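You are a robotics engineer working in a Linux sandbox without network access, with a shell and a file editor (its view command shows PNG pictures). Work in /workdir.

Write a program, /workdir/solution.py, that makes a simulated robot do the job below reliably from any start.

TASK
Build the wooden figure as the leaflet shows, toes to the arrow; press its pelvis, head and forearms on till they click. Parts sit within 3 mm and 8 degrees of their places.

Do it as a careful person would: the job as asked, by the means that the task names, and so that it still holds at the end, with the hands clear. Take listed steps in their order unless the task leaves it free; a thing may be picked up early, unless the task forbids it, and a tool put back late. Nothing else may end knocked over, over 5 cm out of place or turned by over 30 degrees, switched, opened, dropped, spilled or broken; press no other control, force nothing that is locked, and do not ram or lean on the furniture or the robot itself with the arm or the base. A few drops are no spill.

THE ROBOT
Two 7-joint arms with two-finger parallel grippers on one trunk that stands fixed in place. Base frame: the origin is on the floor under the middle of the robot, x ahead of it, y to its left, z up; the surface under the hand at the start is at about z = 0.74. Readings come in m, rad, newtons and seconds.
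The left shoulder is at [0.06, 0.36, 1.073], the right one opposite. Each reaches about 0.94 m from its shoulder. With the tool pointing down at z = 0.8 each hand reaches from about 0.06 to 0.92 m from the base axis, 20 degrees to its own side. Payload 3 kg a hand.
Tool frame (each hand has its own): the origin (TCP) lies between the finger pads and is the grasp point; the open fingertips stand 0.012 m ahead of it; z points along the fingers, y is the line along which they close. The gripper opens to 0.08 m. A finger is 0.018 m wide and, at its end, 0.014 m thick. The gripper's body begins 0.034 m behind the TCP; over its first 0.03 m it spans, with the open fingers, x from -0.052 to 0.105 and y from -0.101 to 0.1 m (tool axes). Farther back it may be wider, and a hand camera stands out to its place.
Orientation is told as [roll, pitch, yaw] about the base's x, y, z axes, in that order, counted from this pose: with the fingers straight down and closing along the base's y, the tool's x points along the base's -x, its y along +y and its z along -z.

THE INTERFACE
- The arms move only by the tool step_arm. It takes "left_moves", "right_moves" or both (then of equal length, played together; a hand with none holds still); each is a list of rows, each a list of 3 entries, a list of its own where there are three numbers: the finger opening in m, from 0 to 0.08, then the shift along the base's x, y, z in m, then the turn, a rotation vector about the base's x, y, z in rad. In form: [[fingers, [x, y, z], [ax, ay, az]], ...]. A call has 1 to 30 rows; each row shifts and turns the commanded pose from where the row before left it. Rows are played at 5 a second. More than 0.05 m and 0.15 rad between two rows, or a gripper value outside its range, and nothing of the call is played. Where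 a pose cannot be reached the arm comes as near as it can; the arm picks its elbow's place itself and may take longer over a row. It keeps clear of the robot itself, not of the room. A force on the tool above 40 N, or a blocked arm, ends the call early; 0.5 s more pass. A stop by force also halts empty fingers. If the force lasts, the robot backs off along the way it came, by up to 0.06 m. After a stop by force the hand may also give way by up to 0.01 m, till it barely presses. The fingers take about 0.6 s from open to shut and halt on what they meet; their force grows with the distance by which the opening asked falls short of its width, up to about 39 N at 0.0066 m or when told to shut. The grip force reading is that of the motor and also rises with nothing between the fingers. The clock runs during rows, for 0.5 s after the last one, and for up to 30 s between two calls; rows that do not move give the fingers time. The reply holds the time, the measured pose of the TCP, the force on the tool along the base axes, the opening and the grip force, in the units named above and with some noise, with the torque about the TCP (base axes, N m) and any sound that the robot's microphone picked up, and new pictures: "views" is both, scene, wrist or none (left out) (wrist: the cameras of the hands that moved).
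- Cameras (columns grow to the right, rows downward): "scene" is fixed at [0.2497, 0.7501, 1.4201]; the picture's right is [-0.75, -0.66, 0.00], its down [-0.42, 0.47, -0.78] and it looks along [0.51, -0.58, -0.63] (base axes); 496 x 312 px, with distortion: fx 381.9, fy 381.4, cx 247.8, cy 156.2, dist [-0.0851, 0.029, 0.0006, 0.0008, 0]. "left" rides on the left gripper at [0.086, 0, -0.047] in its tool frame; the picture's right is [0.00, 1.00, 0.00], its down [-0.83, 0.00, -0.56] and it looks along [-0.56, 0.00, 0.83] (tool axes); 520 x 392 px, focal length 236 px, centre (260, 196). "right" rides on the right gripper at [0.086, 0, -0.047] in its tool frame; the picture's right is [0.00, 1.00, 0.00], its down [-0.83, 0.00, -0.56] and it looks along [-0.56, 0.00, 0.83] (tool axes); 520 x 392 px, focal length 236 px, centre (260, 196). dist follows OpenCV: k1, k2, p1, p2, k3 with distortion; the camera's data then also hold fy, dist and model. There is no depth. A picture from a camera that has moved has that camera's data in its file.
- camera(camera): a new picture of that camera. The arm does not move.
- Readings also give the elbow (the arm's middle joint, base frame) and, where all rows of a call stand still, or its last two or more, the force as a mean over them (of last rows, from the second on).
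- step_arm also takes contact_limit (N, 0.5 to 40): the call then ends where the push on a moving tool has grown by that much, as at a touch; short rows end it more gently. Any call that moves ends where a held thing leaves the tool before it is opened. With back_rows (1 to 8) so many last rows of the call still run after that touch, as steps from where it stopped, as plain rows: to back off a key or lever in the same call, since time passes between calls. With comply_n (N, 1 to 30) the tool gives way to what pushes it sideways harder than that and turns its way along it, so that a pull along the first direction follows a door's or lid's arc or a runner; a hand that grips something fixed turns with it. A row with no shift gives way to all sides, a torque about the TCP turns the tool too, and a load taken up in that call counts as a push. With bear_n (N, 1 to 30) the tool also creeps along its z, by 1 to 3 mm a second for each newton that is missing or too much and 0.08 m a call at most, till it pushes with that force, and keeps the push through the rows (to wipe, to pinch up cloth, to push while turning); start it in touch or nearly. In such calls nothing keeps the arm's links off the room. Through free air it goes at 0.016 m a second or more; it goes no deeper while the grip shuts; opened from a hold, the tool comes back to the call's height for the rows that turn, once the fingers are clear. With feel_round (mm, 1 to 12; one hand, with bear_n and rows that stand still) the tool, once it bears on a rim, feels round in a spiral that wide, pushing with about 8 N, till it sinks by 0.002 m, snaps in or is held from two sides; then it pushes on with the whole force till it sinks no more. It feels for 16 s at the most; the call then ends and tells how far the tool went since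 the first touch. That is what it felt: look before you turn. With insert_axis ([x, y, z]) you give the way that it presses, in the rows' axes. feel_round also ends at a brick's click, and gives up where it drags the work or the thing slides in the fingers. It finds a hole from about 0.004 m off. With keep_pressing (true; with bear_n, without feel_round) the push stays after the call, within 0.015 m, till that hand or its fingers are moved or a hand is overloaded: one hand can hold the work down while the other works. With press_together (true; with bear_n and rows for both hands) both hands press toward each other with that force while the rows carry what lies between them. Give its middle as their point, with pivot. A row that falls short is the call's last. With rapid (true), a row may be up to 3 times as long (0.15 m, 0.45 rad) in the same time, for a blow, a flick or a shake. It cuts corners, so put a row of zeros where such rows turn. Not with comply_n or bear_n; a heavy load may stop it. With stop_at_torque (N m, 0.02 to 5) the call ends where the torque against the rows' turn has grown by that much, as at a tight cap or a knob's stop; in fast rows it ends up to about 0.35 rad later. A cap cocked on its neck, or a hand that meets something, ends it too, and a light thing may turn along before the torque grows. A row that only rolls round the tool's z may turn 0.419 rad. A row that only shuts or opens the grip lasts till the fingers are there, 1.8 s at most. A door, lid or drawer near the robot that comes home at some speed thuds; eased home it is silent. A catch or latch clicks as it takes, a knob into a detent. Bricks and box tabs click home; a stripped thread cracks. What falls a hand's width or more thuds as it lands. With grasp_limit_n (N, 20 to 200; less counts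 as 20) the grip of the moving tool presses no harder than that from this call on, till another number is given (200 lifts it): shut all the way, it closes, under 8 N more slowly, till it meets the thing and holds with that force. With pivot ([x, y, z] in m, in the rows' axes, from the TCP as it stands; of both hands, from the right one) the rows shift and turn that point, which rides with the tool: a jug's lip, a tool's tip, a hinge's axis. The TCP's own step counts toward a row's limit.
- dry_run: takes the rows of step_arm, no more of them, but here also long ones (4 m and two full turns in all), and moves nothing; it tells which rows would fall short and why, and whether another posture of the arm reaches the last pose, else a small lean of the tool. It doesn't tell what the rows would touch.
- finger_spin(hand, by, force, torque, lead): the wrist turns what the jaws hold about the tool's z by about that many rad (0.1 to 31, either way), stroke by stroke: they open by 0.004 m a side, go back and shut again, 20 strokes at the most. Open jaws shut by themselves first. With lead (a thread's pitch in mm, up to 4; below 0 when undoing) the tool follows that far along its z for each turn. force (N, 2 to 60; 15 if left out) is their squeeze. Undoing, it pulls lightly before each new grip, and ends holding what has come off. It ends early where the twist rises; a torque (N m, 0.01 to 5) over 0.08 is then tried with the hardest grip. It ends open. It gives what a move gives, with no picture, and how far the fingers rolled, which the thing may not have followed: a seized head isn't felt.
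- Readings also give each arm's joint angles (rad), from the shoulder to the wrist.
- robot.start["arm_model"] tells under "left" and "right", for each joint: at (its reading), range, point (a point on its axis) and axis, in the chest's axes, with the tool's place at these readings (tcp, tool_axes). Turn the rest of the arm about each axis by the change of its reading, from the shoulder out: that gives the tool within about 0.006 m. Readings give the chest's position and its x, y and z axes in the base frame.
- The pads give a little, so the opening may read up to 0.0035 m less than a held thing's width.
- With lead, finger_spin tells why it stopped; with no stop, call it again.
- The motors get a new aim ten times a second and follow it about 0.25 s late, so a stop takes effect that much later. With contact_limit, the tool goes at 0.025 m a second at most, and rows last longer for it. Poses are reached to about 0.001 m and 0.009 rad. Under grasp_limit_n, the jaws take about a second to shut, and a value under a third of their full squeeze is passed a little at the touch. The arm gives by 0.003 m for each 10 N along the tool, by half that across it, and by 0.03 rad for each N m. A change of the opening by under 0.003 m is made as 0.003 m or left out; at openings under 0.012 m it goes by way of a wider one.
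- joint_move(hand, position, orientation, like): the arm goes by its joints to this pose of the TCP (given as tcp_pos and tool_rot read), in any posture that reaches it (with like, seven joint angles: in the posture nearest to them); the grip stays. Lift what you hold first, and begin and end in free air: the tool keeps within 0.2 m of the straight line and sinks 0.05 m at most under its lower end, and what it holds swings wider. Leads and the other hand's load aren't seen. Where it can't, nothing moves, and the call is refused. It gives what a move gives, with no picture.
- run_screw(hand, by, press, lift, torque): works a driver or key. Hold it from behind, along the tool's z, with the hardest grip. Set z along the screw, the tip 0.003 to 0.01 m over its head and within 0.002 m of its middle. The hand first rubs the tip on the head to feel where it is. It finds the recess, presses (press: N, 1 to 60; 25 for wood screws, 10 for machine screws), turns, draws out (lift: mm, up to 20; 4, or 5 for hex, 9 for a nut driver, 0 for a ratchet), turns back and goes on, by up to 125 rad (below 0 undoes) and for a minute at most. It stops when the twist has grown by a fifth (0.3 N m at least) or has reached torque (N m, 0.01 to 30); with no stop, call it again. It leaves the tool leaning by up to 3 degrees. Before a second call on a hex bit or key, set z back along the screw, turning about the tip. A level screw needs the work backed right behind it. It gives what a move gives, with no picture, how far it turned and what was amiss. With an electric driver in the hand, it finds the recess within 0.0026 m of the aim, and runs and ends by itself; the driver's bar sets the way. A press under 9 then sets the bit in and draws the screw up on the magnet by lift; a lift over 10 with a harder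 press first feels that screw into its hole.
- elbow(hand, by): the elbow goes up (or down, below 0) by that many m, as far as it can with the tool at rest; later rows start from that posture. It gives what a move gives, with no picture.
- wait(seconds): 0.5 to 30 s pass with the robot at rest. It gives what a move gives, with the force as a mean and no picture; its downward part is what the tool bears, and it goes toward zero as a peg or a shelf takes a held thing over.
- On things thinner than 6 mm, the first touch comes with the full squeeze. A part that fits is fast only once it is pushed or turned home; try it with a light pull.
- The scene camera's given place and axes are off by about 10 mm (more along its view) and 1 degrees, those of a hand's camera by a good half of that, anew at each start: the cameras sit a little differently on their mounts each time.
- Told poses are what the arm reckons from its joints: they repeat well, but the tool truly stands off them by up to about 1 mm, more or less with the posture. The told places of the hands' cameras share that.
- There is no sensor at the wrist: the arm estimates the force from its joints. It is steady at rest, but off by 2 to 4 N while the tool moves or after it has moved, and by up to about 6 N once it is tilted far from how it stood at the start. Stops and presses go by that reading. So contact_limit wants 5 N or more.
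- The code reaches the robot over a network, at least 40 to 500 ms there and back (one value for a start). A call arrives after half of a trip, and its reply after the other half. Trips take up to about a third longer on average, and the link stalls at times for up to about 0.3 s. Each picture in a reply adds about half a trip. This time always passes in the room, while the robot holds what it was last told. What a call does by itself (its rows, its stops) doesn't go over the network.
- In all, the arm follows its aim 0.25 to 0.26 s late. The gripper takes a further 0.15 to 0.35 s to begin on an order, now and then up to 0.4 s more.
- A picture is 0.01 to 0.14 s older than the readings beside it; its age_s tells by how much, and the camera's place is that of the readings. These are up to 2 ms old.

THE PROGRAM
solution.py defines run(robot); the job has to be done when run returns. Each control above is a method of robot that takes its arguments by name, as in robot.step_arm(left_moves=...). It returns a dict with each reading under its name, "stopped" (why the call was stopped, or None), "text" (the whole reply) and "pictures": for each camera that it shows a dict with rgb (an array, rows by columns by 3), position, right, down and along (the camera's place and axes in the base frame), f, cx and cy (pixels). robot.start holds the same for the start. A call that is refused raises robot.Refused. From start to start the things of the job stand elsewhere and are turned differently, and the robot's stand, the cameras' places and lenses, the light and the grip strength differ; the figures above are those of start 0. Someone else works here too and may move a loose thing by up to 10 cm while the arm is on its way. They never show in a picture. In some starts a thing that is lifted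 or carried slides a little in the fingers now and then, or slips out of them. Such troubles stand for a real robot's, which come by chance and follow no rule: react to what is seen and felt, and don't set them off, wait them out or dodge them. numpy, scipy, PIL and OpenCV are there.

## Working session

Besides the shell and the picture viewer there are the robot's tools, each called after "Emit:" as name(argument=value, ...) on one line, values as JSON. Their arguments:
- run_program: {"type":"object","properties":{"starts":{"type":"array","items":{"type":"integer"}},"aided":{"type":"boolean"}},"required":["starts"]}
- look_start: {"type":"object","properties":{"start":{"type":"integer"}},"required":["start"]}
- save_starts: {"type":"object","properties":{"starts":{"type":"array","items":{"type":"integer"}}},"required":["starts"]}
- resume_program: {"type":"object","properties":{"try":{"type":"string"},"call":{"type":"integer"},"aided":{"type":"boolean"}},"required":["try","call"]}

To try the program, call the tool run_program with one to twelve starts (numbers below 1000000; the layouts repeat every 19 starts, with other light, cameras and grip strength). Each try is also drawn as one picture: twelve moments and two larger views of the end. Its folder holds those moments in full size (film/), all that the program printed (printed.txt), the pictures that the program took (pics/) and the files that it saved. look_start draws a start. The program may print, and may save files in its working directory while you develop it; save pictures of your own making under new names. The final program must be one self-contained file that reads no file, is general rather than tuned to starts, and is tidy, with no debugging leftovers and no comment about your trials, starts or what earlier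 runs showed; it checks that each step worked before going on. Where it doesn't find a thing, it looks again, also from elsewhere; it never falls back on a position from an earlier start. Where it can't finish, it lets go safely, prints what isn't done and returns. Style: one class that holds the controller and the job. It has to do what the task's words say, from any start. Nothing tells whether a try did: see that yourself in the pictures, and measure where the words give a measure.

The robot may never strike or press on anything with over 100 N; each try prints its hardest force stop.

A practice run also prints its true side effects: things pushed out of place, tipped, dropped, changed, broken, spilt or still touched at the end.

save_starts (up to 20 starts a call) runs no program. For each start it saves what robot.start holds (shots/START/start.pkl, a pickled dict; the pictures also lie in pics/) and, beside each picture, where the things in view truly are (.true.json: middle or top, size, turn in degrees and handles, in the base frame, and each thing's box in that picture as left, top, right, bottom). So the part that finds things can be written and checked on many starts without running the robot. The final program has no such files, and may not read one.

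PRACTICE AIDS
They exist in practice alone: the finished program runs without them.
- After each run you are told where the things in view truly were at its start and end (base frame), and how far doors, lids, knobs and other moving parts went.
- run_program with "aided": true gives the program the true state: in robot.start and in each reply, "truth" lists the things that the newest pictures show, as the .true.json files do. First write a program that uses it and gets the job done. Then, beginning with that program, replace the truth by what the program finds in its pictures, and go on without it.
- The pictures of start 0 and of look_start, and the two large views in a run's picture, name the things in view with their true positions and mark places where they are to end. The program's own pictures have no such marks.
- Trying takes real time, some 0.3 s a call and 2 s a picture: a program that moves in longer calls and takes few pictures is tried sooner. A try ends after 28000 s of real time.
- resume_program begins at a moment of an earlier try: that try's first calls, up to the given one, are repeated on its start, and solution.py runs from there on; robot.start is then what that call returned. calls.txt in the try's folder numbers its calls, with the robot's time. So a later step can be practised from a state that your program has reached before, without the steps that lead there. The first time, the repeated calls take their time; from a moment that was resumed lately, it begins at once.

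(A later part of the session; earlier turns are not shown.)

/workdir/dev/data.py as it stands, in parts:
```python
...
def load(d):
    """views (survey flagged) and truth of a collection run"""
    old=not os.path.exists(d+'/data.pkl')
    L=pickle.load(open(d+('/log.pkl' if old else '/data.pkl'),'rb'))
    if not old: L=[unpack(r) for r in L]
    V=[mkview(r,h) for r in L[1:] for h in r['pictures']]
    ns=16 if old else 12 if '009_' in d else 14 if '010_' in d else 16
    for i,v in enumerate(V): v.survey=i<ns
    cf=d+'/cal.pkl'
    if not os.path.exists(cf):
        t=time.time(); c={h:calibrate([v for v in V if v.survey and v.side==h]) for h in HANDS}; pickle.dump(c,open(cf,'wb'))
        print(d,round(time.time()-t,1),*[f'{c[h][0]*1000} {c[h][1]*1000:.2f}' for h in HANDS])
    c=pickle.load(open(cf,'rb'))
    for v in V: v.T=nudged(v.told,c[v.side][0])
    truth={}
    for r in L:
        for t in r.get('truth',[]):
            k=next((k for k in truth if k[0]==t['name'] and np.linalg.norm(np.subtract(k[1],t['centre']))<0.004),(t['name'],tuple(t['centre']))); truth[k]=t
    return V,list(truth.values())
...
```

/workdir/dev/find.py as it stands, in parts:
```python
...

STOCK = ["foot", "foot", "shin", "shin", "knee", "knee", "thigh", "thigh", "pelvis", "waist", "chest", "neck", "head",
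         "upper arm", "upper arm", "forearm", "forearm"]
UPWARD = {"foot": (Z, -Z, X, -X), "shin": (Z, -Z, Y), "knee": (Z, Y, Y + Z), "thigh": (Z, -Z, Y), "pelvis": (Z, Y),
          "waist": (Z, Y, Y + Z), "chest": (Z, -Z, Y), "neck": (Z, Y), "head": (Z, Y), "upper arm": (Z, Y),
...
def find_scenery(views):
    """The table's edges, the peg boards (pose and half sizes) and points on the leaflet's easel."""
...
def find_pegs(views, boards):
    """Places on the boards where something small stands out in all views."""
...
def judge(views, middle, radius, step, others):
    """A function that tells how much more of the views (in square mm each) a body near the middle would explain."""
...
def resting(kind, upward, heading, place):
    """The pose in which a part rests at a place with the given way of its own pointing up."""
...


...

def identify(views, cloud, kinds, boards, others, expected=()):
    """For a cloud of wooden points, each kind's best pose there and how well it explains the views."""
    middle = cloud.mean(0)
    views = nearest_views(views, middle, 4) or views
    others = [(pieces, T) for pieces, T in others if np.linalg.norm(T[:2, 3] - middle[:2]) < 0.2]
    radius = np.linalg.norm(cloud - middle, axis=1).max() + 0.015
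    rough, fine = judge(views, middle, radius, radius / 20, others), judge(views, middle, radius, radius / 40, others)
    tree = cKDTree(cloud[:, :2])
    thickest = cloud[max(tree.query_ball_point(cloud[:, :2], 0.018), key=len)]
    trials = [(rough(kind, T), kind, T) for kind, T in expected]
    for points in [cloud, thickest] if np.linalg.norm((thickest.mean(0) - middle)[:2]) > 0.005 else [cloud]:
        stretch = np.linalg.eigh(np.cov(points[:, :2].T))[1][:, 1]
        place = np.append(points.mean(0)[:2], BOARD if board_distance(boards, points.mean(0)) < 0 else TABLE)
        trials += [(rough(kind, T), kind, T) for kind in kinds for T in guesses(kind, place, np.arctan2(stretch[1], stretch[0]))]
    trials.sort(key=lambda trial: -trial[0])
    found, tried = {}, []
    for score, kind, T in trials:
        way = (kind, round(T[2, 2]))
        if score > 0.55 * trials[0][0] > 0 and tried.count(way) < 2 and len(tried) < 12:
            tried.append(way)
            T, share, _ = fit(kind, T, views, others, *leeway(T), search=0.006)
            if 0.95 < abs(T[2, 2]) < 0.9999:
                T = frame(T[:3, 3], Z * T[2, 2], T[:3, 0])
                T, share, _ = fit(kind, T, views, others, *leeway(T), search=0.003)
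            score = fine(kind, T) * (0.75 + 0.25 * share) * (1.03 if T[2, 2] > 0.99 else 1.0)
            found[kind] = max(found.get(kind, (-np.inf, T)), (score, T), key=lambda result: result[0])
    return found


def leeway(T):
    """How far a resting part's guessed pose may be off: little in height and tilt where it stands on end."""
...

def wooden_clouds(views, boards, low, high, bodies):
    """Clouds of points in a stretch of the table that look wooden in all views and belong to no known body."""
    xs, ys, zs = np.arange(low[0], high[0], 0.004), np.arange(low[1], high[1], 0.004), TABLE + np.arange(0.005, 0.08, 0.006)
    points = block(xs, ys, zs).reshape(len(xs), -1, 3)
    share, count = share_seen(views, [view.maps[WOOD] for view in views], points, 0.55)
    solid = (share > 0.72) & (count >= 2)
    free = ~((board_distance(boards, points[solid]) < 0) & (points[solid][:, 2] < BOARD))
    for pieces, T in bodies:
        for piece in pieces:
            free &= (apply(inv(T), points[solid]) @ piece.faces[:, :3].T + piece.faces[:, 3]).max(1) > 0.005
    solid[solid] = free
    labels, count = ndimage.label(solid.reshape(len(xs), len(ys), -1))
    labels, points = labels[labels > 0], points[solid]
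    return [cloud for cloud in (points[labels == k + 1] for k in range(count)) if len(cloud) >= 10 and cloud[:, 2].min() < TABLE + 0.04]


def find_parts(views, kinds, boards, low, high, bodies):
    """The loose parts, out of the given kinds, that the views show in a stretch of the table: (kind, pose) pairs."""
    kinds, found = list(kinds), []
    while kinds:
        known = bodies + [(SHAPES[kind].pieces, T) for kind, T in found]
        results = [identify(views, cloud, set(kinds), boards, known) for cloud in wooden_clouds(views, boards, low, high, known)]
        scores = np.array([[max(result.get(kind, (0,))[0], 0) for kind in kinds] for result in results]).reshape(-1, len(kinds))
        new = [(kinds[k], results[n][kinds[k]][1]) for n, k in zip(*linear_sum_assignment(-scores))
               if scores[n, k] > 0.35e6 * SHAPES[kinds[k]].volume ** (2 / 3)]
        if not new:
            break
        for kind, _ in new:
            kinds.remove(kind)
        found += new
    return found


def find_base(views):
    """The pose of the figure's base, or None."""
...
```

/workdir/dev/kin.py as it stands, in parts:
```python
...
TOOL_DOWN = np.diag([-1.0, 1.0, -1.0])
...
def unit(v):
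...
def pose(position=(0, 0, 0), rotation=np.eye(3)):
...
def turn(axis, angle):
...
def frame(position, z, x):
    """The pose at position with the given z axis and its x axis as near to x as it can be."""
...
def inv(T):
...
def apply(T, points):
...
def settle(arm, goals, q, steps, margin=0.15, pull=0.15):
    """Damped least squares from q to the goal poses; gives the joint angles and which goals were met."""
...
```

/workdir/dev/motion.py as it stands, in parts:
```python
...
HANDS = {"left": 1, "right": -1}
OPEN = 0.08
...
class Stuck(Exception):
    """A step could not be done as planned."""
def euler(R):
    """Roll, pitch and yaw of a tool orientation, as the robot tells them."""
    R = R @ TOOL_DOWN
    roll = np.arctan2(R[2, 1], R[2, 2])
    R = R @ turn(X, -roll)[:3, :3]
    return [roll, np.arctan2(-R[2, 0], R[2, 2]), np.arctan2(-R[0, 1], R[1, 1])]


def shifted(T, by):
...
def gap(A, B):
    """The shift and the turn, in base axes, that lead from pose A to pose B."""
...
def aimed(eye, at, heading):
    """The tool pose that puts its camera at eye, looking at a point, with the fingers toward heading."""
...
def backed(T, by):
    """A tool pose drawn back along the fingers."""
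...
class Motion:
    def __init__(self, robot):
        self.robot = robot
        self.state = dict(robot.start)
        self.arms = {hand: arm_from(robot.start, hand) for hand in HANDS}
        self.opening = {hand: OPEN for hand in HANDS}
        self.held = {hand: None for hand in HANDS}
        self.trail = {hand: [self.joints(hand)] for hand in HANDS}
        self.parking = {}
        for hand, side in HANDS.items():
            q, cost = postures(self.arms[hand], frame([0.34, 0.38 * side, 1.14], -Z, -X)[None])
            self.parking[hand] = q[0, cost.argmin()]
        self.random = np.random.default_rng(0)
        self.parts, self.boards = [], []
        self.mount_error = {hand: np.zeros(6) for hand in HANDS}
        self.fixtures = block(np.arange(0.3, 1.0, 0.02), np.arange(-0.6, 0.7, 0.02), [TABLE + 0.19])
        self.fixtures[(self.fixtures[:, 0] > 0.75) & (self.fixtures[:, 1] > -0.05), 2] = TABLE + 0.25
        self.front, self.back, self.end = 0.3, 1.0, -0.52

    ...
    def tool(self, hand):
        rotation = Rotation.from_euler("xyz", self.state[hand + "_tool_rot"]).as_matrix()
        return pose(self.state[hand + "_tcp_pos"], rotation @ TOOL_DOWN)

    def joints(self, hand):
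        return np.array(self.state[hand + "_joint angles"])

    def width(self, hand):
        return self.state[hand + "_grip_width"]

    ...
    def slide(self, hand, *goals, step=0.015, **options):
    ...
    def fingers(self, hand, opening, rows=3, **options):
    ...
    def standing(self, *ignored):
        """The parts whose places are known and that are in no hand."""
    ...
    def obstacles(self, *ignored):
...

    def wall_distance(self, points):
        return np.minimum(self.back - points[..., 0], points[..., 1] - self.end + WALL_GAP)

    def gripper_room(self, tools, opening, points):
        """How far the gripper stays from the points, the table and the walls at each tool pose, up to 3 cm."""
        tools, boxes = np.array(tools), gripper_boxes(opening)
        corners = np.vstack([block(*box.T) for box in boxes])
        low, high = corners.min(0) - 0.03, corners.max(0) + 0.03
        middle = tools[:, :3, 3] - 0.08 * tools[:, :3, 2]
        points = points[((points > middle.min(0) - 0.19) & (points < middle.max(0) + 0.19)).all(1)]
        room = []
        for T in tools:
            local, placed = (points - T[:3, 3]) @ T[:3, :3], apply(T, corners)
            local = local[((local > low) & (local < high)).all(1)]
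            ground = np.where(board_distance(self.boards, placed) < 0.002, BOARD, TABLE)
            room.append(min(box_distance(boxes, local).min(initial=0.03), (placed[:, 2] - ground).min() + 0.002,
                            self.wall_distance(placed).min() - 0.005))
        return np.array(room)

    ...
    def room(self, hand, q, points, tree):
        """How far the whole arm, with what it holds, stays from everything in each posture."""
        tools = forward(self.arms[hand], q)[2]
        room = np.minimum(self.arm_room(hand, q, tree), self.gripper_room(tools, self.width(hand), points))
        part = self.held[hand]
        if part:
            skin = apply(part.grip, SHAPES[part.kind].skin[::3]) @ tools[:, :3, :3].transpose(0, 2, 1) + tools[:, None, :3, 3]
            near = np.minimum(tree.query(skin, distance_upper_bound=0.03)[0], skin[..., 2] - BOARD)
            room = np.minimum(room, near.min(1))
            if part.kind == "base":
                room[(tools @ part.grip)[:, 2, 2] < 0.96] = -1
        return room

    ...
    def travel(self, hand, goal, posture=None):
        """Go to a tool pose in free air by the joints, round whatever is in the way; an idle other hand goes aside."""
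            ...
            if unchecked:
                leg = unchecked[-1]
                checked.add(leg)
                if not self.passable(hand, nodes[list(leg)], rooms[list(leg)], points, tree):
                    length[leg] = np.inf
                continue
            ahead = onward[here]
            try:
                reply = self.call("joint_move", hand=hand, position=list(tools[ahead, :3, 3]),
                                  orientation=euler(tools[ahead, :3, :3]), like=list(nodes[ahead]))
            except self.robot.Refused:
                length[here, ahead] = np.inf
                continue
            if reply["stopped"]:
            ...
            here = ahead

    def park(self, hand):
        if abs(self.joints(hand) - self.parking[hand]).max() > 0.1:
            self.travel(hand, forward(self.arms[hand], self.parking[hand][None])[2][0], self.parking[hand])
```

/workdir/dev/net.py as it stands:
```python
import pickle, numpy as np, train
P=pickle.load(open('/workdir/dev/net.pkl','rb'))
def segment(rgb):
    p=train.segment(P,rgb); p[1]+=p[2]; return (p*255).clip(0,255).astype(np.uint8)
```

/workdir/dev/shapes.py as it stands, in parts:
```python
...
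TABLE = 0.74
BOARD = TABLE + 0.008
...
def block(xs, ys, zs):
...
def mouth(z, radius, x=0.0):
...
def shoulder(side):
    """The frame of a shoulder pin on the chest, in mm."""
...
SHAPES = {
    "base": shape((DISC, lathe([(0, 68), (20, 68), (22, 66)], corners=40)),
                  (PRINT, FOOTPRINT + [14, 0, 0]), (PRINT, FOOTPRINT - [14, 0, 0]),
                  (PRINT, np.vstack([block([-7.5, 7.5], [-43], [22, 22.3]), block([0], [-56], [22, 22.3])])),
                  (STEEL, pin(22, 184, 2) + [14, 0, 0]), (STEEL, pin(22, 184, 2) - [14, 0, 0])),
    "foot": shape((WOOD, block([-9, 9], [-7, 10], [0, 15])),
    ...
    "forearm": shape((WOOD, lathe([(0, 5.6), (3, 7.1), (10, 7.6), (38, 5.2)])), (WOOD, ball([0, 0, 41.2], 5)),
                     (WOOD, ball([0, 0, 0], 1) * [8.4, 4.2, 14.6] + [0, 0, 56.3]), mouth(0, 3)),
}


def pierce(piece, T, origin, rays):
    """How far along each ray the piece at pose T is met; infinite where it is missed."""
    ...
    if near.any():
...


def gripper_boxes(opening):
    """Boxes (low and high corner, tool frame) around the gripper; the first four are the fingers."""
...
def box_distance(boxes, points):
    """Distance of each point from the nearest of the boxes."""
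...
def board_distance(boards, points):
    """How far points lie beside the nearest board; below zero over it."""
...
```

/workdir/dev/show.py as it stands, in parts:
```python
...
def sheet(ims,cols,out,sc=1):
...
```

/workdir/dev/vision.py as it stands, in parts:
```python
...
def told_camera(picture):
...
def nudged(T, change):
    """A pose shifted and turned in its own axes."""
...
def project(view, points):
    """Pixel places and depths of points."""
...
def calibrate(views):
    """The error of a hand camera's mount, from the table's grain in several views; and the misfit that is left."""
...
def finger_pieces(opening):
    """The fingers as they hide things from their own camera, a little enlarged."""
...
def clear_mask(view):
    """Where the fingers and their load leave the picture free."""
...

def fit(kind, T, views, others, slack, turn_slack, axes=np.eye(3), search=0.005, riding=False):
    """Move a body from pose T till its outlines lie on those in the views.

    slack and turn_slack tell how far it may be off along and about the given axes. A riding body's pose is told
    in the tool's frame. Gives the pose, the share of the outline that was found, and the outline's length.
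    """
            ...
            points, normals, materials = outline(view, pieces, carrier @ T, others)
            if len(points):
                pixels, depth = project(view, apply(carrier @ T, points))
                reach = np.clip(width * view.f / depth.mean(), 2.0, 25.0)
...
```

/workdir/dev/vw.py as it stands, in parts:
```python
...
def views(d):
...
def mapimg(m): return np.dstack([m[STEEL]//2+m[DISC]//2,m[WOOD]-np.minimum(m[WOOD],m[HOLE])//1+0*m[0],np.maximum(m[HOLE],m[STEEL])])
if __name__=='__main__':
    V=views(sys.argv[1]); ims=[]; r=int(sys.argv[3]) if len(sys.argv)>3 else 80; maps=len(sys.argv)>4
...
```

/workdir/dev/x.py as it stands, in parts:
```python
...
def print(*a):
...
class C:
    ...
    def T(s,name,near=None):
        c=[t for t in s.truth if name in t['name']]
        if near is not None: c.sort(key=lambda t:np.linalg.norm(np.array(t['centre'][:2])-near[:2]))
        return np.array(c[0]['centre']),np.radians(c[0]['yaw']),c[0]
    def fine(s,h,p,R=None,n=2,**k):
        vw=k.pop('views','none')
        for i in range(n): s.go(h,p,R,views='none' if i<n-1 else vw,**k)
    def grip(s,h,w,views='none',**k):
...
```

```bash
cd /workdir; grep -v "grip \|carrier" runs/013_start50/out.txt | sed 's/: the force on the tool changed.*tool got//' | cut -c1-170 | head -120
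```

```text
v16 stock missing [] lying ['pelvis', 'head']
scene [0.49, 1.22, -0.57] 2 [ 0.5 -2.4  2.6  4.6  0.2 -2. ] [-2.1 -2.3 -6.7  4.8 -5.5  4.1]
c34 t65/32 pick base left at[718.   23.1 739.6] tilt0 open16 cost0.4
   put base at[683.7  -0.4 740. ] z1.00
c48 t111/42 pick foot left at[768.1 448.6 739.6] tilt0 open16 cost0.5
   v21 see foot d[-0.1 -0.3  0. ] sh0.92/195 err[-0.7  0.6  0.1] tilt0/0 yaw19/20
   v26 c63 over seat [  0.3   0.2 121.8] pin162 F[ 0.5 -0.9  1.1]
   c64 step_arm lim=None None ['heard: thud'] l F[ 0.7 -0.9  1.2] p[684.  -14.6 898. ]
   v28 foot angle 61.9 sh0.00 err[-0.   0.9 -1.3] tilt0/0 yaw-28/-30
      true 59.6 e1.8
   c75 step_arm lim=5 stopped in row 9 (right hand) [] r F[ 1.4 -0.7  0.7] p[703.  -55.6 783.9]
   v30 foot angle -119.4 sh0.00 err[16.8 17.6  1.5] tilt0/0 yaw151/-61
      true 29.1 e1.6
   c87 step_arm lim=5 stopped in row 12 (right hand) [] r F[ 0.5 -0.7 -0.8] p[679.4 -58.4 784.1]
   v32 foot angle -112.5 sh0.00 err[16.3 16.5  1.7] tilt0/0 yaw157/-70
      true 20.1 e1.8
   c99 step_arm lim=5 stopped in row 10 (right hand) [] r F[ 0.9 -1.4  0. ] p[672.2 -56.8 784.2]
   v34 foot angle -112.5 sh0.00 err[16.5 14.6  1.4] tilt0/0 yaw157/-80
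      true 10.1 e1.8
   c112 step_arm lim=5 stopped in row 12 (left hand) [] l F[ 0.7 -1.   2.9] p[665.2 -55.8 783.7]
   v36 foot angle -174.4 sh0.00 err[24.2  4.3 -1.2] tilt0/0 yaw96/-81
      true 8.7 e1.7
   c124 step_arm lim=5 stopped in row 7 (right hand) [] r F[ 0.2 -0.8  1.6] p[664.  -54.2 783.7]
   v38 foot angle -119.4 sh0.00 err[17.9 13.7  1.5] tilt0/0 yaw151/-82
      true 8.0 e2.0
   c137 step_arm lim=5 stopped in row 10 (left hand) [] l F[-0.3  0.1  2.9] p[664.  -55.1 783.8]
!! STUCK a foot doesn't turn to the arrow @ square
   v40 foot angle 178.8 sh0.00 err[24.1  1.8 -1.2] tilt0/0 yaw89/-83
      true 6.7 e1.5
   c149 step_arm lim=5 stopped in row 6 (right hand) [] r F[-0.9 -3.1 -0.7] p[662.5 -53.8 783.9]
   v42 foot angle -119.4 sh0.00 err[18.9 12.8  1.4] tilt0/0 yaw151/-85
      true 5.1 e1.7
   c162 step_arm lim=5 stopped in row 12 (left hand) [] l F[-0.4 -0.1  2.2] p[661.9 -53.2 783.9]
   v44 foot angle 178.8 sh0.00 err[24.2  1.7 -1.3] tilt0/0 yaw89/-86
      true 3.6 e1.8
   c174 step_arm lim=5 stopped in row 8 (right hand) [] r F[ 0.9 -1.2  1. ] p[661.1 -52.7 784. ]
   v46 foot angle -112.5 sh0.00 err[16.5 13.6  1.2] tilt0/0 yaw158/-86
      true 4.0 e1.8
   c187 step_arm lim=5 stopped in row 10 (left hand) [] l F[ 0.7 -1.3  1.7] p[661.2 -52.8 783.9]
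   v48 foot angle 178.8 sh0.00 err[24.2  0.7 -1.2] tilt0/0 yaw89/-87
      true 2.7 e1.4
   c199 step_arm lim=5 stopped in row 8 (right hand) [] r F[ 1.2 -0.7  0.2] p[659.7 -52.2 783.7]
   v50 foot angle -112.5 sh0.00 err[17.5 13.5  1.4] tilt0/0 yaw158/-87
      true 3.0 e1.9
   c212 step_arm lim=5 stopped in row 11 (left hand) [] l F[ 0.3 -0.3  1.8] p[660.8 -52.9 783.8]
!! STUCK a foot doesn't turn to the arrow @ square
   v52 foot angle 178.8 sh0.00 err[24.2  1.  -1.2] tilt0/0 yaw89/-88
      true 1.6 e1.6
c220 t532/151 pick thigh left at[638.6 166.  739.6] tilt0 open16 cost0.7
   v54 see thigh d[-0.2 -0.  -0.2] sh0.99/177 err[-0.6 -0.1 -0.6] tilt0/0 yaw147/137
   put thigh at[543.7 139.7 740. ] z1.00
c234 t562/162 pick foot left at[641.2 243.9 740.2] tilt0 open16 cost2.6
   v58 see foot d[-0.2  0.2 -0.7] sh0.99/190 err[-0.2  0.7  0. ] tilt0/0 yaw8/7
   v63 c249 over seat [ -0.7   0.5 122.2] pin162 F[3.5 1.6 3.3]
   v65 foot angle 103.1 sh0.00 err[14.8 17.7 -0.8] tilt0/0 yaw14/-87
      true -52.0 e1.5
   c261 step_arm lim=5 stopped in row 9 (left hand) [] l F[-0.5  0.1  1.3] p[695.8  57.7 783.3]
   v67 foot angle 103.1 sh0.00 err[ 14.1 -17.1  -0.7] tilt0/0 yaw14/-116
      true -27.0 e0.9
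   c275 step_arm lim=5 stopped in row 8 (right hand) [] r F[ 0.9 -0.7  0.3] p[675.9  59.9 783.5]
   v69 foot angle 82.5 sh0.00 err[ 10.9 -15.3   1. ] tilt0/0 yaw-7/-105
      true -15.9 e1.1
   c288 step_arm lim=5 stopped in row 11 (left hand) [] l F[-1.  -1.2  2.4] p[668.5  55.9 783.7]
   v71 foot angle 96.3 sh0.00 err[ 12.6 -14.6  -1. ] tilt0/0 yaw7/-102
      true -13.0 e1.6
   c301 step_arm lim=5 stopped in row 6 (right hand) [] r F[ 0.3 -0.5  0.6] p[665.8  56.7 783.8]
   v73 foot angle 82.5 sh0.00 err[ 11.1 -13.3   1. ] tilt0/0 yaw-7/-99
      true -9.9 e1.5
   c313 step_arm lim=5 stopped in row 9 (left hand) [] l F[-0.2  0.   1.8] p[663.9  55.4 783.8]
   v75 foot angle 96.3 sh0.00 err[ 13.7 -13.6  -1. ] tilt0/0 yaw7/-96
      true -7.1 e1.0
   c326 step_arm lim=5 stopped in row 8 (right hand) [] r F[ 0.4 -1.   0.2] p[660.6  54.6 783.6]
!! STUCK a foot doesn't turn to the arrow @ square
   v77 foot angle 82.5 sh0.00 err[ 11.  -12.4   0.8] tilt0/0 yaw-6/-94
      true -5.0 e1.2
   c338 step_arm lim=5 stopped in row 12 (left hand) [] l F[0.4 0.5 1.6] p[660.4  52.8 783.9]
   v79 foot angle 89.4 sh0.00 err[ 12.3 -12.7  -0.9] tilt0/0 yaw0/-94
      true -5.0 e1.2
   c351 step_arm lim=5 stopped in row 9 (right hand) [] r F[ 0.8 -0.7  0.4] p[659.9  54.1 783.6]
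   v81 foot angle 82.5 sh0.00 err[ 11.1 -12.4   0.8] tilt0/0 yaw-7/-93
      true -3.9 e1.1
   c363 step_arm lim=5 stopped in row 10 (left hand) [] l F[ 0.1 -1.4  2. ] p[660.5  52.7 783.9]
   v83 foot angle 96.3 sh0.00 err[ 13.9 -12.5  -1.1] tilt0/0 yaw7/-92
      true -2.8 e1.1
   c376 step_arm lim=5 stopped in row 7 (right hand) [] r F[-0.5 -0.4  1.3] p[658.3  52.9 783.9]
   v85 foot angle 96.3 sh0.00 err[ 14.  -12.3   0.8] tilt0/0 yaw7/-92
      true -2.9 e1.0
   c388 step_arm lim=5 stopped in row 12 (left hand) [] l F[-0.2 -0.8  1.9] p[659.6  52.7 784. ]
   v87 foot angle 96.3 sh0.00 err[ 13.8 -12.5  -1. ] tilt0/0 yaw7/-92
      true -2.9 e1.1
   c401 step_arm lim=5 stopped in row 8 (right hand) [] r F[ 0.6 -1.2  0.2] p[658.1  53.2 783.7]
!! STUCK a foot doesn't turn to the arrow @ square
   v89 foot angle 82.5 sh0.00 err[ 10.8 -11.4   1.2] tilt0/0 yaw-6/-90
      true -1.1 e1.7
c409 t992/289 pick shin left at[532.4 235.3 739.3] tilt0 open16 cost-0.0
   v91 see shin d[-0.  -0.2  0.2] sh1.00/173 err[-0.6  0.1 -0.5] tilt0/0 yaw-170/154
   v96 c425 over seat [-0.3  0.4 77.1] pin147 F[-0.3 -1.3  0.6]
c427 t1033/305 pick shin left at[844.6  32.8 740. ] tilt35 open16 cost1.1
   v98 see shin d[ 1.4 -0.3  0.1] sh0.77/142 err[1.  0.5 0. ] tilt0/0 yaw-64/-146
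   v103 c443 over seat [ 0.2 -0.2 77.4] pin147 F[0.4 0.2 1.2]
c445 t1073/321 pick knee left at[598.1 301.2 739.2] tilt0 open16 cost0.4
   v105 see knee d[-0.4 -0.1 -0.3] sh1.00/107 err[-0.3  0.1 -1.2] tilt0/0 yaw-172/-24
   c458 step_arm lim=6 stopped in row 8 (left hand) [] l F[ 0.7 -0.7  2.6] p[684.1 -13.5 934.5]
   v110 c459 over seat [ 0.4  0.  85.4] pin89 F[ 0.6 -0.7  2.3]
   c463 step_arm lim=9 stopped in row 4 (left hand) [] l F[-1.4 -1.   1.3] p[684.  -15.1 926.1]
   v112 c464 over seat [ 2.  -0.1 77.1] pin89 F[-1.8 -0.5  2.7]
   c468 step_arm lim=9 stopped in row 3 (left hand) [] l F[ 0.9 -1.3  1.6] p[684.5 -11.9 933.2]
   v114 c469 over seat [-2.5 -0.1 84.3] pin89 F[ 0.8 -0.6  1.5]
   c473 step_arm lim=9 stopped in row 3 (left hand) [] l F[ 0.9 -1.   2.9] p[686.  -13.1 932.3]
   v116 c474 over seat [ 0.2  2.  83.3] pin89 F[ 0.5 -1.2  2.2]
   c478 step_arm lim=9 stopped in row 4 (left hand) [] l F[-0.9 -1.9  0.5] p[682.2 -14.7 926.1]
   v118 c479 over seat [ 1.6 -1.9 77.2] pin89 F[-1.1 -1.9  1.1]
   c483 step_arm lim=9 stopped in row 3 (left hand) [] l F[ 0.5 -0.2  2.1] p[686.2 -15.  931.8]
   v120 c484 over seat [ 2.2  2.  82.7] pin89 F[ 0.3 -0.4  2.1]
   c488 step_arm lim=9 stopped in row 3 (left hand) [] l F[-0.1 -0.8  1.3] p[682.8 -11.5 932.9]
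   v122 c489 over seat [-1.6 -1.2 83.8] pin89 F[-0.4 -1.   1.1]
   c493 step_arm lim=9 stopped in row 3 (left hand) [] l F[-0.8 -1.5  1.4] p[682.3 -14.7 930.1]
   v124 c494 over seat [ 1.7 -1.7 81.2] pin89 F[-0.7 -1.5  1.4]
   c498 step_arm lim=9 stopped in row 3 (left hand) [] l F[-0.1 -1.1  1.1] p[685.2 -12.1 931.4]
   v126 c499 over seat [-1.2  1.4 82.8] pin89 F[ 0.1 -1.1  1. ]
```

View /workdir/runs/013_start50/film.png

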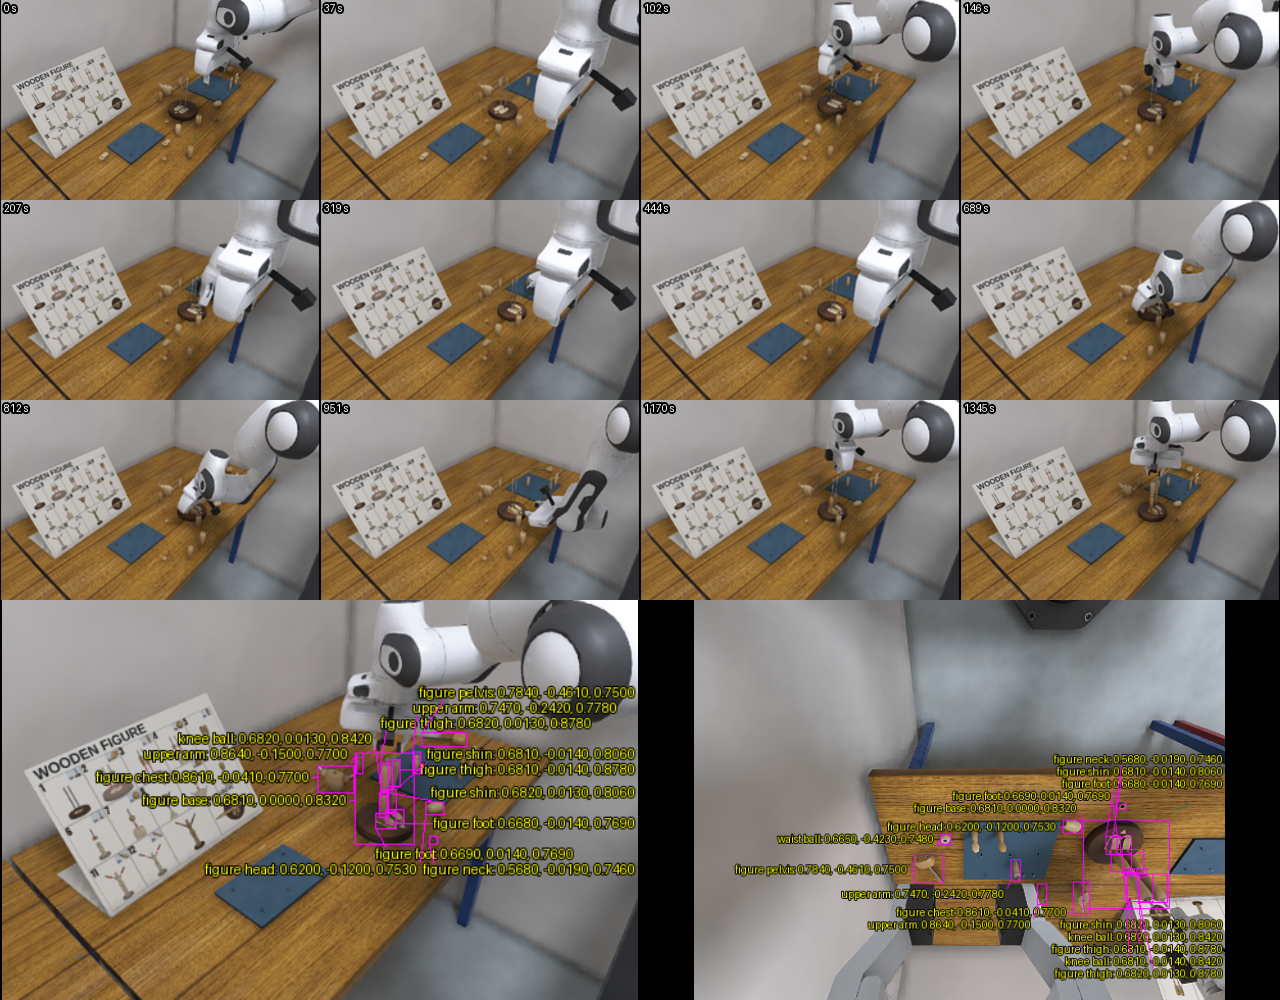

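```bash
cd /workdir; export OPENBLAS_NUM_THREADS=1; grep -v "grip \|carrier" runs/013_start50/out.txt | sed 's/: the force on the tool changed.*tool got//' | cut -c1-170 | tail -n +121 | head -30; grep "v10[5-9]\|v11[0-2]" runs/013_start50/out.txt | cut -c1-150; python3 dev/vw.py 013 '[105,106,109,110,112,95,96,103]' 60
```

```text
!! STUCK the knee doesn't go on its pin @ thread
   put knee at[ 544.  -200.3  740.1] z1.00
c508 t1184/379 pick knee right at[ 544.  -200.3  740.1] tilt0 open16 cost0.5
   v130 see knee d[-2.6  1.7  0.2] sh1.00/100 err[-0.6  0.4  0.3] tilt0/0 yaw82/43
   v135 c524 over seat [-0.3 -0.1 49.3] pin89 F[ 0.  -0.5  1. ]
c526 t1223/395 pick knee left at[722.2 132.1 739.7] tilt0 open16 cost0.6
   v137 see knee d[ 0.5 -0.1 -0.7] sh1.00/106 err[-0.2  1.  -1. ] tilt0/0 yaw-99/161
   v142 c542 over seat [ 0.   0.1 49.2] pin89 F[0.8 1.6 1.9]
c544 t1264/413 pick thigh left at[543.7 139.7 740. ] tilt0 open16 cost0.2
   v144 see thigh d[-3.6  2.1 -0.6] sh0.99/179 err[-1.   0.8 -0.6] tilt0/0 yaw-43/114
   v149 c560 over seat [ 0.3 -0.2  1.5] pin75 F[2.3 0.5 3.7]
c562 t1304/433 pick thigh left at[609.4  63.3 740.2] tilt0 open16 cost0.3
   v151 see thigh d[-0.6  0.2 -1.1] sh0.74/176 err[-1.2  0.5 -0.9] tilt0/0 yaw-180/98
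   v156 c579 over seat [ 0.3  0.4 -1.2] pin75 F[-0.1  2.7  1.8]
!! STUCK no pelvis can be taken @ fetch
!! STUCK no pelvis can be taken @ fetch
!! STUCK no pelvis can be taken @ fetch
!! STUCK no pelvis can be taken @ fetch
!! STUCK no pelvis can be taken @ fetch
!! STUCK no pelvis can be taken @ fetch
Traceback (most recent call last):
  File "/workdir/dev/harness.py", line 63, in run
    try: d.build(); builtins.print('done',d.n,d.nv,d.state['time'])
         ~~~~~~~^^
  File "/workdir/dev/job.py", line 423, in build
    pelvis = self.persist(self.mount, new_seat("pelvis", base, pose([0, 0, 167]), 17))
  File "/workdir/dev/job.py", line 274, in persist
    return step(*arguments)
  File "/workdir/dev/job.py", line 355, in mount
    hand = self.fetch(seat)
```

View /workdir/v/a.png

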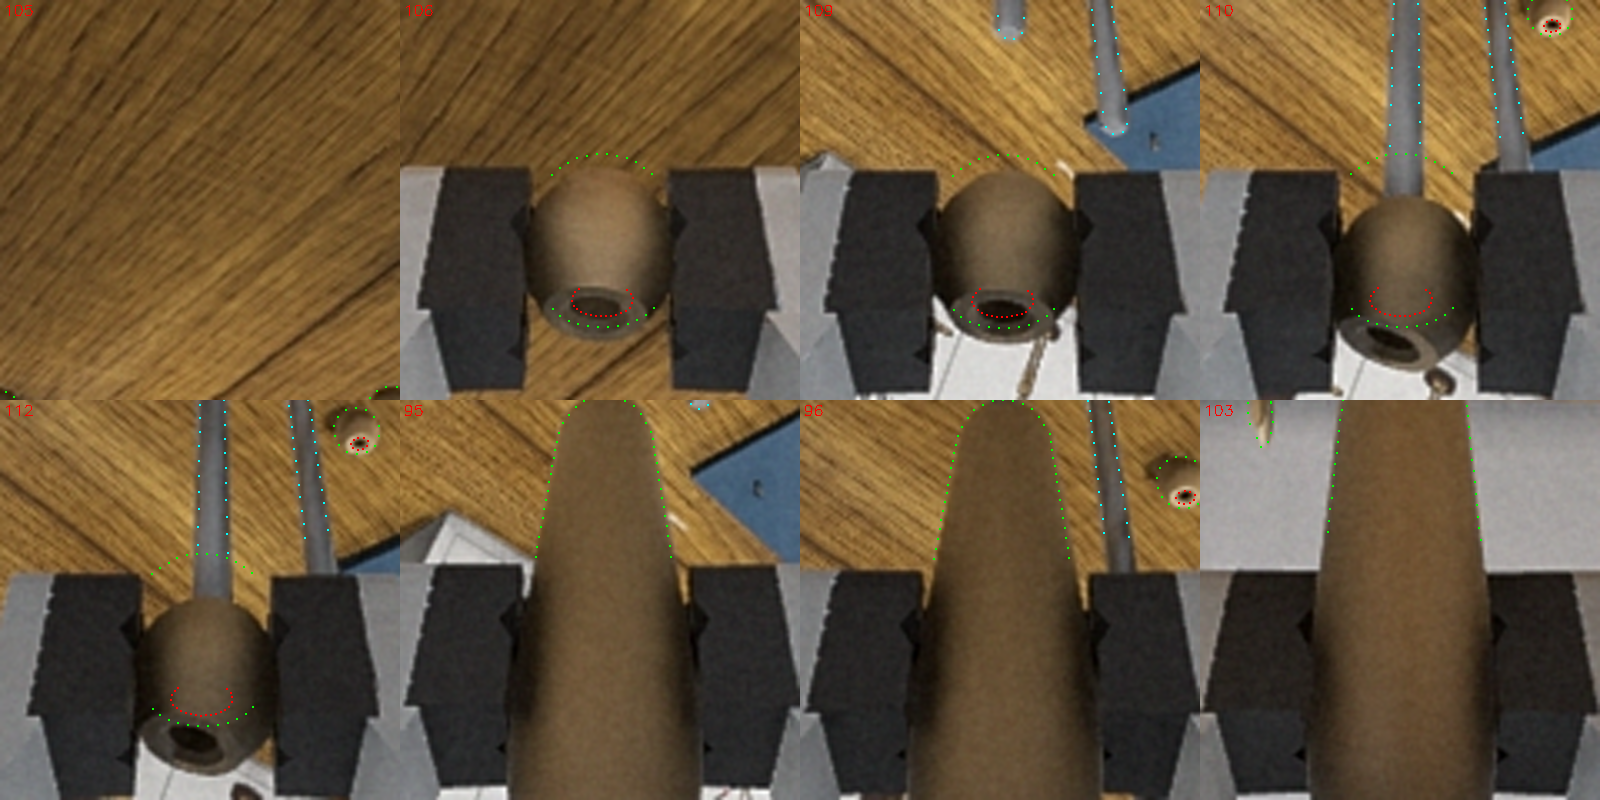

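```bash
cd /workdir; export OPENBLAS_NUM_THREADS=1; cat > /tmp/f.py <<'E'
import sys; sys.path.insert(0,'/workdir/dev')
from vw import *
V=views('013'); ims=[]
for i in (105,109,96):
    v=V[i]; w=v.width/2; c=project(v,apply(v.tool,[0.009,w,0.002]))[0]; r=36; x0,y0=(c-r).astype(int); sc=7
    g=(np.clip(v.rgb[y0:y0+2*r,x0:x0+2*r]/255,0,1)**0.55*255).astype(np.uint8)
    im=np.ascontiguousarray(cv2.resize(g,None,fx=sc,fy=sc,interpolation=cv2.INTER_CUBIC)[...,::-1])
    for p in [(9,0,z) for z in (12,8,4,0,-4,-8)]+[(0,0,-8),(-9,0,-8),(9,14,12),(9,14,-8)]:
        u=(project(v,apply(v.tool,np.array(p)/1000+[0,w,0]))[0]-[x0,y0]+0.5)*sc; cv2.circle(im,tuple(u.astype(int)),2,(0,0,255),-1)
    ims.append(im); print(v.width)
sheet(ims,3,'/workdir/v/a.png')
E
python3 /tmp/f.py; tail -1 /tmp/tr1.txt
```

```text
0.0801
0.0159
0.0192
31000 0.1233 1877
```

View /workdir/v/a.png

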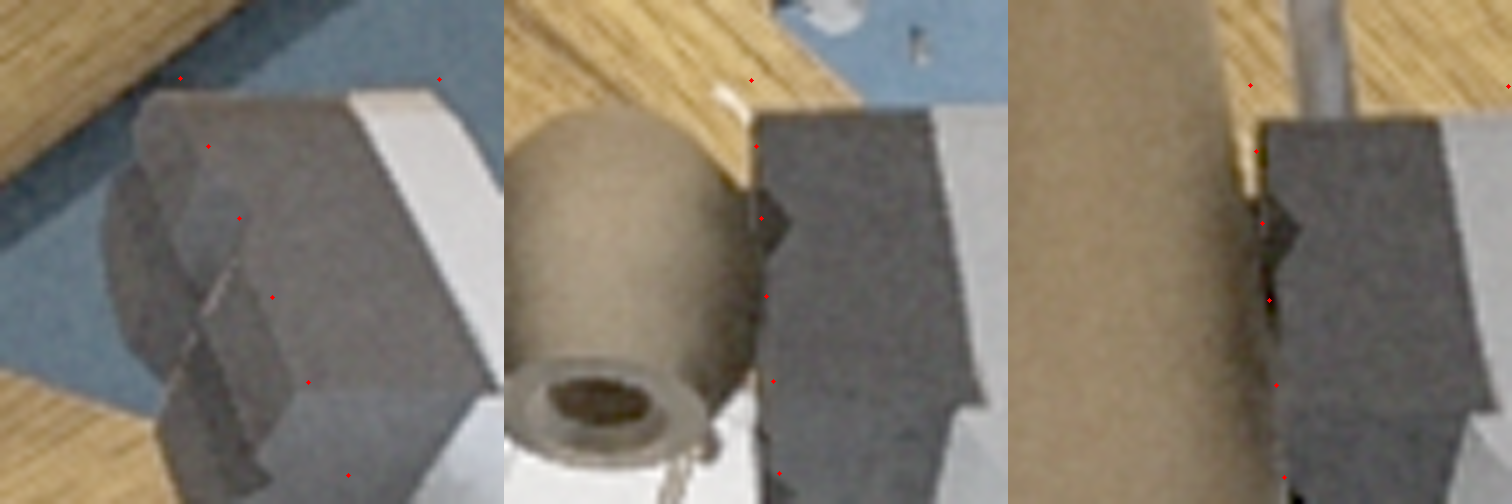

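```bash
cd /workdir; export OPENBLAS_NUM_THREADS=1; cp -r dev /tmp/dev_old; python3 - <<'E'
def sub(f,a,b,n=1):
    s=open(f).read(); assert s.count(a)==n,(f,a,s.count(a)); open(f,'w').write(s.replace(a,b))
m='dev/motion.py'
sub(m,'''        self.parts, self.boards = [], []
''','''        self.way_out = {hand: None for hand in HANDS}
        self.parts = [SimpleNamespace(number=k, kind=kind, T=None, mounted=kind == "base") for k, kind in enumerate(STOCK)]
        self.base, self.boards = self.parts[0], []
''')
sub(m,'''    def wall_distance(self, points):''','''    def level(self, points):
        """The height of what lies under points: the table, a board or the figure's base."""
        z = np.where(board_distance(self.boards, points) < 0.002, BOARD, TABLE)
        if self.base in self.standing():
            z = np.where(np.linalg.norm(points[..., :2] - self.base.T[:2, 3], axis=-1) < 0.069, TABLE + 0.022, z)
        return z

    def wall_distance(self, points):''')
sub(m,'''            ground = np.where(board_distance(self.boards, placed) < 0.002, BOARD, TABLE)
            room.append(min(box_distance(boxes, local).min(initial=0.03), (placed[:, 2] - ground).min() + 0.002,
                            self.wall_distance(placed).min() - 0.005))
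        return np.array(room)''','''            room.append(box_distance(boxes, local).min(initial=0.03))
        placed = corners @ tools[:, :3, :3].transpose(0, 2, 1) + tools[:, None, :3, 3]
        return np.minimum(room, np.minimum(placed[..., 2] - self.level(placed) + 0.002, self.wall_distance(placed) - 0.005).min(1))''')
sub(m,"            local, placed = (points - T[:3, 3]) @ T[:3, :3], apply(T, corners)\n","            local = (points - T[:3, 3]) @ T[:3, :3]\n")
sub(m,'''        """How far the whole arm, with what it holds, stays from everything in each posture."""''','''        """How far the whole arm stays from everything in each posture; what it holds is also kept over the table."""''')
sub(m,'''            room = np.minimum(room, near.min(1))
''','''            room = np.min([room, near.min(1), self.wall_distance(skin).min(1), tools[:, 0, 3] - self.front + 0.01], 0)
''')
sub('dev/shapes.py','''def pierce(''','''STOCK = ["base", "pelvis", "waist", "chest", "neck", "head"] + 2 * ["foot", "shin", "knee", "thigh", "upper arm", "forearm"]


def pierce(''')
sub('dev/shapes.py','''mouth(0, 3)),
}


STOCK''','''mouth(0, 3)),
}
STOCK''')
f='dev/find.py'
s=open(f).read(); a=s.index('STOCK = ['); b=s.index('UPWARD = '); open(f,'w').write(s[:a]+s[b:])
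sub(f,'def identify(views, cloud, kinds, boards, others','def identify(views, cloud, kinds, level, others')
sub(f,'BOARD if board_distance(boards, points.mean(0)) < 0 else TABLE)','level(points.mean(0)))')
sub(f,'def wooden_clouds(views, boards,','def wooden_clouds(views, level,')
sub(f,'free = ~((board_distance(boards, points[solid]) < 0) & (points[solid][:, 2] < BOARD))','free = points[solid][:, 2] > level(points[solid])')
sub(f,'def find_parts(views, kinds, boards,','def find_parts(views, kinds, level,')
sub(f,'set(kinds), boards, known) for cloud in wooden_clouds(views, boards,','set(kinds), level, known) for cloud in wooden_clouds(views, level,')
v='dev/vision.py'
sub(v,"search=0.005, riding=False):","search=0.005, riding=False, near=None):")
sub(v,'''    in the tool's frame. Gives the pose, the share of the outline that was found, and the outline's length.''','''    in the tool's frame. With near, only the outline round that point of the body counts. Gives the pose, the share
    of the outline that was found, and the outline's length.''')
sub(v,'''            if len(points):
                pixels, depth = project(view, apply(carrier @ T, points))''','''            if near is not None:
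                close = np.linalg.norm(points - near, axis=1) < 0.045
                points, normals, materials = points[close], normals[close], materials[close]
            if len(points):
                pixels, depth = project(view, apply(carrier @ T, points))''')
E
cat > dev/sight.py <<'E'
from find import *
from net import segment

# Views of the table's left half: where the camera is, the spot that it looks at, and the way that the fingers point.
SURVEY = [((0.40, 0.38, 1.07), (0.58, 0.38), (1, 0)), ((0.36, 0.12, 1.07), (0.50, 0.12), (1, 0.3)),
          ((0.58, 0.04, 1.12), (0.60, 0.28), (0.4, 1)), ((0.58, 0.12, 1.13), (0.74, 0.06), (1, -0.4)),
          ((0.70, 0.20, 1.11), (0.84, 0.10), (1, -0.8)), ((0.66, 0.34, 1.11), (0.79, 0.36), (1, 0.1)),
          ((0.56, 0.44, 1.10), (0.62, 0.24), (0.2, -1)), ((0.56, 0.28, 1.12), (0.52, 0.30), (1, 0.2))]


def middle_of(part):
    return apply(part.T, SHAPES[part.kind].middle)


class Sight(Motion):
    doubt, least = 0.75, 0.45
    in_doubt, searches = False, 0

    # ---- seeing ----

    def bodies(self, *ignored):
        """The pieces and poses of all known parts, standing or held."""
        held = [(part, self.tool(hand) @ part.grip) for hand, part in self.held.items() if part and part not in ignored]
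        return [(SHAPES[part.kind].pieces, T) for part, T in [(part, part.T) for part in self.standing(*ignored)] + held]

    def loose(self, *ignored):
        return [part for part in self.standing(*ignored) if not part.mounted]

    def look(self, hand, *goals, step=0.015, settling=False):
        """Take a picture, after a short move if there is a goal; what the hand holds is measured in it."""
        if goals:
            reply = self.slide(hand, *goals, step=step, views="wrist")
        else:
            reply = self.fingers(hand, self.opening[hand], 1, views="wrist")
        if reply["stopped"]:
            raise Stuck("the hand was stopped on its way")
        picture = reply["pictures"][hand]
        view = SimpleNamespace(rgb=picture["rgb"], maps=segment(picture["rgb"]), told=told_camera(picture), f=picture["f"],
                               centre=np.array([picture["cx"], picture["cy"]]) - 0.5, tool=self.tool(hand))
        view.T = nudged(view.told, self.mount_error[hand])
        view.hand = [(finger_pieces(self.width(hand)), view.tool)]
        part = self.held[hand]
        if part:
            self.measure_grip(hand, view, settling)
            view.hand.append((SHAPES[part.kind].pieces, view.tool @ part.grip))
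        view.clear = clear_mask(view)
        return view

    def holds(self, hand):
        return self.width(hand) > 0.45 * self.held[hand].width

    def measure_grip(self, hand, view, settling):
        """Find how the held part sits: it settles along the fingers as they shut, and may slide down or pivot later."""
        part = self.held[hand]
        if not self.holds(hand):
            raise Stuck(f"the {part.kind} has slipped out")
        others, down = self.bodies(part), Z if settling else unit(-view.tool[2, :3] * [1, 0, 1])
        axes = frame([0, 0, 0], down, Y)[:3, :3]
        slack = [0.0004, 0.0003, 0.0015] if settling else [0.0002, 0.0001, 0.0004]
        T, share, count = fit(part.kind, part.grip, [view], others, slack, [0.01, 0.004, 0.004], axes, 0.003, riding=True)
        if share < self.doubt:
            starts = [shifted(turn(Y, pivot) @ part.grip, drop * down) for drop in (0, -0.004, 0.005, 0.011) for pivot in (0, 0.25, -0.25)]
            roll = 0.15 if part.kind in ("knee", "waist", "head") else 0.015
            slid = max((fit(part.kind, start, [view], others, [0.001, 0.001, 0.004], [0.15, roll, roll], axes, 0.005, riding=True)
                        for start in starts), key=lambda result: result[1] ** 2 * result[2])
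            if slid[1] > share + 0.12:
                T, share, count = slid
        if share < self.least:
            raise Stuck(f"the {part.kind} doesn't sit in the fingers as it should")
        part.grip = T

    def overview(self, hand):
        """Views of the table's half on a hand's side; with each search they lie farther from the usual places."""
        views, mirror = [], np.array([1, HANDS[hand], 1])
        for eye, at, heading in SURVEY:
            stray = self.random.uniform(-1, 1, 3) * (0.008 + 0.015 * min(self.searches, 3))
            for aside in ((0, 0, 0), (-0.04, 0, 0.07), (-0.08, 0.03, 0.14)):
                goal = aimed((np.add(eye, aside) + stray) * mirror, (np.append(at, TABLE) + 2 * stray * [1, 1, 0]) * mirror,
                             np.append(heading, 0) * mirror)
                if self.gripper_room([goal], OPEN, self.obstacles())[0] > 0.025:
                    try:
                        self.travel(hand, goal)
                    except Stuck:
                        continue
                    self.opening[hand] = OPEN
                    views.append(self.look(hand))
                    break
        return views

    def explore(self):
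        """Calibrate the hands' cameras and map the table."""
        views = []
        for hand in HANDS:
            seen = self.overview(hand)
            self.mount_error[hand], misfit = calibrate(seen)
            if misfit > 0.001:
                seen += self.overview(hand)
                self.mount_error[hand], misfit = calibrate(seen)
            views += seen
        self.map_table(views)

    def map_table(self, views):
        (self.front, self.back, self.end), self.boards, easel = find_scenery(views)
        self.take_stock(views)
        taken = cKDTree(self.obstacles()[len(self.fixtures):, :2])
        pegs = [peg for peg in find_pegs(views, self.boards) if taken.query(peg[:2])[0] > 0.004]
        pegs += [part.T[:3, 3] for part in self.loose() if part.T[2, 2] > 0.99 and board_distance(self.boards, part.T[:3, 3]) < 0]
        self.fixtures = np.vstack([easel] + [block([x - 0.001, x + 0.001], [y - 0.001, y + 0.001], BOARD + np.array([0.003, 0.008]))
                                             for x, y, _ in pegs])

    def take_stock(self, views):
        """Find the figure and all loose parts anew."""
        T = find_base(views)
        if T is not None:
            if self.base.T is not None:
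                self.move_figure(T @ inv(self.base.T))
            self.base.T = T
        loose = [part for part in self.parts if not part.mounted]
        for part in loose:
            part.T = None
        for kind, T in find_parts(views, [part.kind for part in loose], self.level, (self.front, self.end), (self.back, 0.7), self.bodies()):
            next(part for part in loose if part.kind == kind and part.T is None).T = T

    def search(self):
        """Look over the whole table again."""
        self.take_stock([view for hand in HANDS for view in self.overview(hand)])
        self.in_doubt = False
        self.searches = self.searches + 1 if any(part.T is None for part in self.parts) else 0

    def views_of(self, point, count, elevation):
        """Pictures of a point on the figure from so many sides."""
        points, views = self.obstacles(), []
        tree, options = cKDTree(points), []
        for azimuth, rise in itertools.product(np.radians(np.arange(90, 271, 22.5)), (elevation, elevation + 0.3)):
            toward = np.array([np.cos(azimuth) * np.cos(rise), np.sin(azimuth) * np.cos(rise), np.sin(rise)])
            for sense in (1, -1):
                T = aimed(point + 0.19 * toward, point, sense * toward * [1, 1, 0])
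                if self.gripper_room([T], OPEN, points)[0] > 0.012:
                    options.append((toward, T, abs(azimuth - np.pi) + rise))
        choices = [[cost + extra + 0.5 * self.parked(hand), hand, toward, T, posture] for hand in HANDS if options
                   for (toward, T, extra), posture, cost in zip(options, *self.reach(hand, [[o[1]] for o in options], tree))]
        while len(views) < count:
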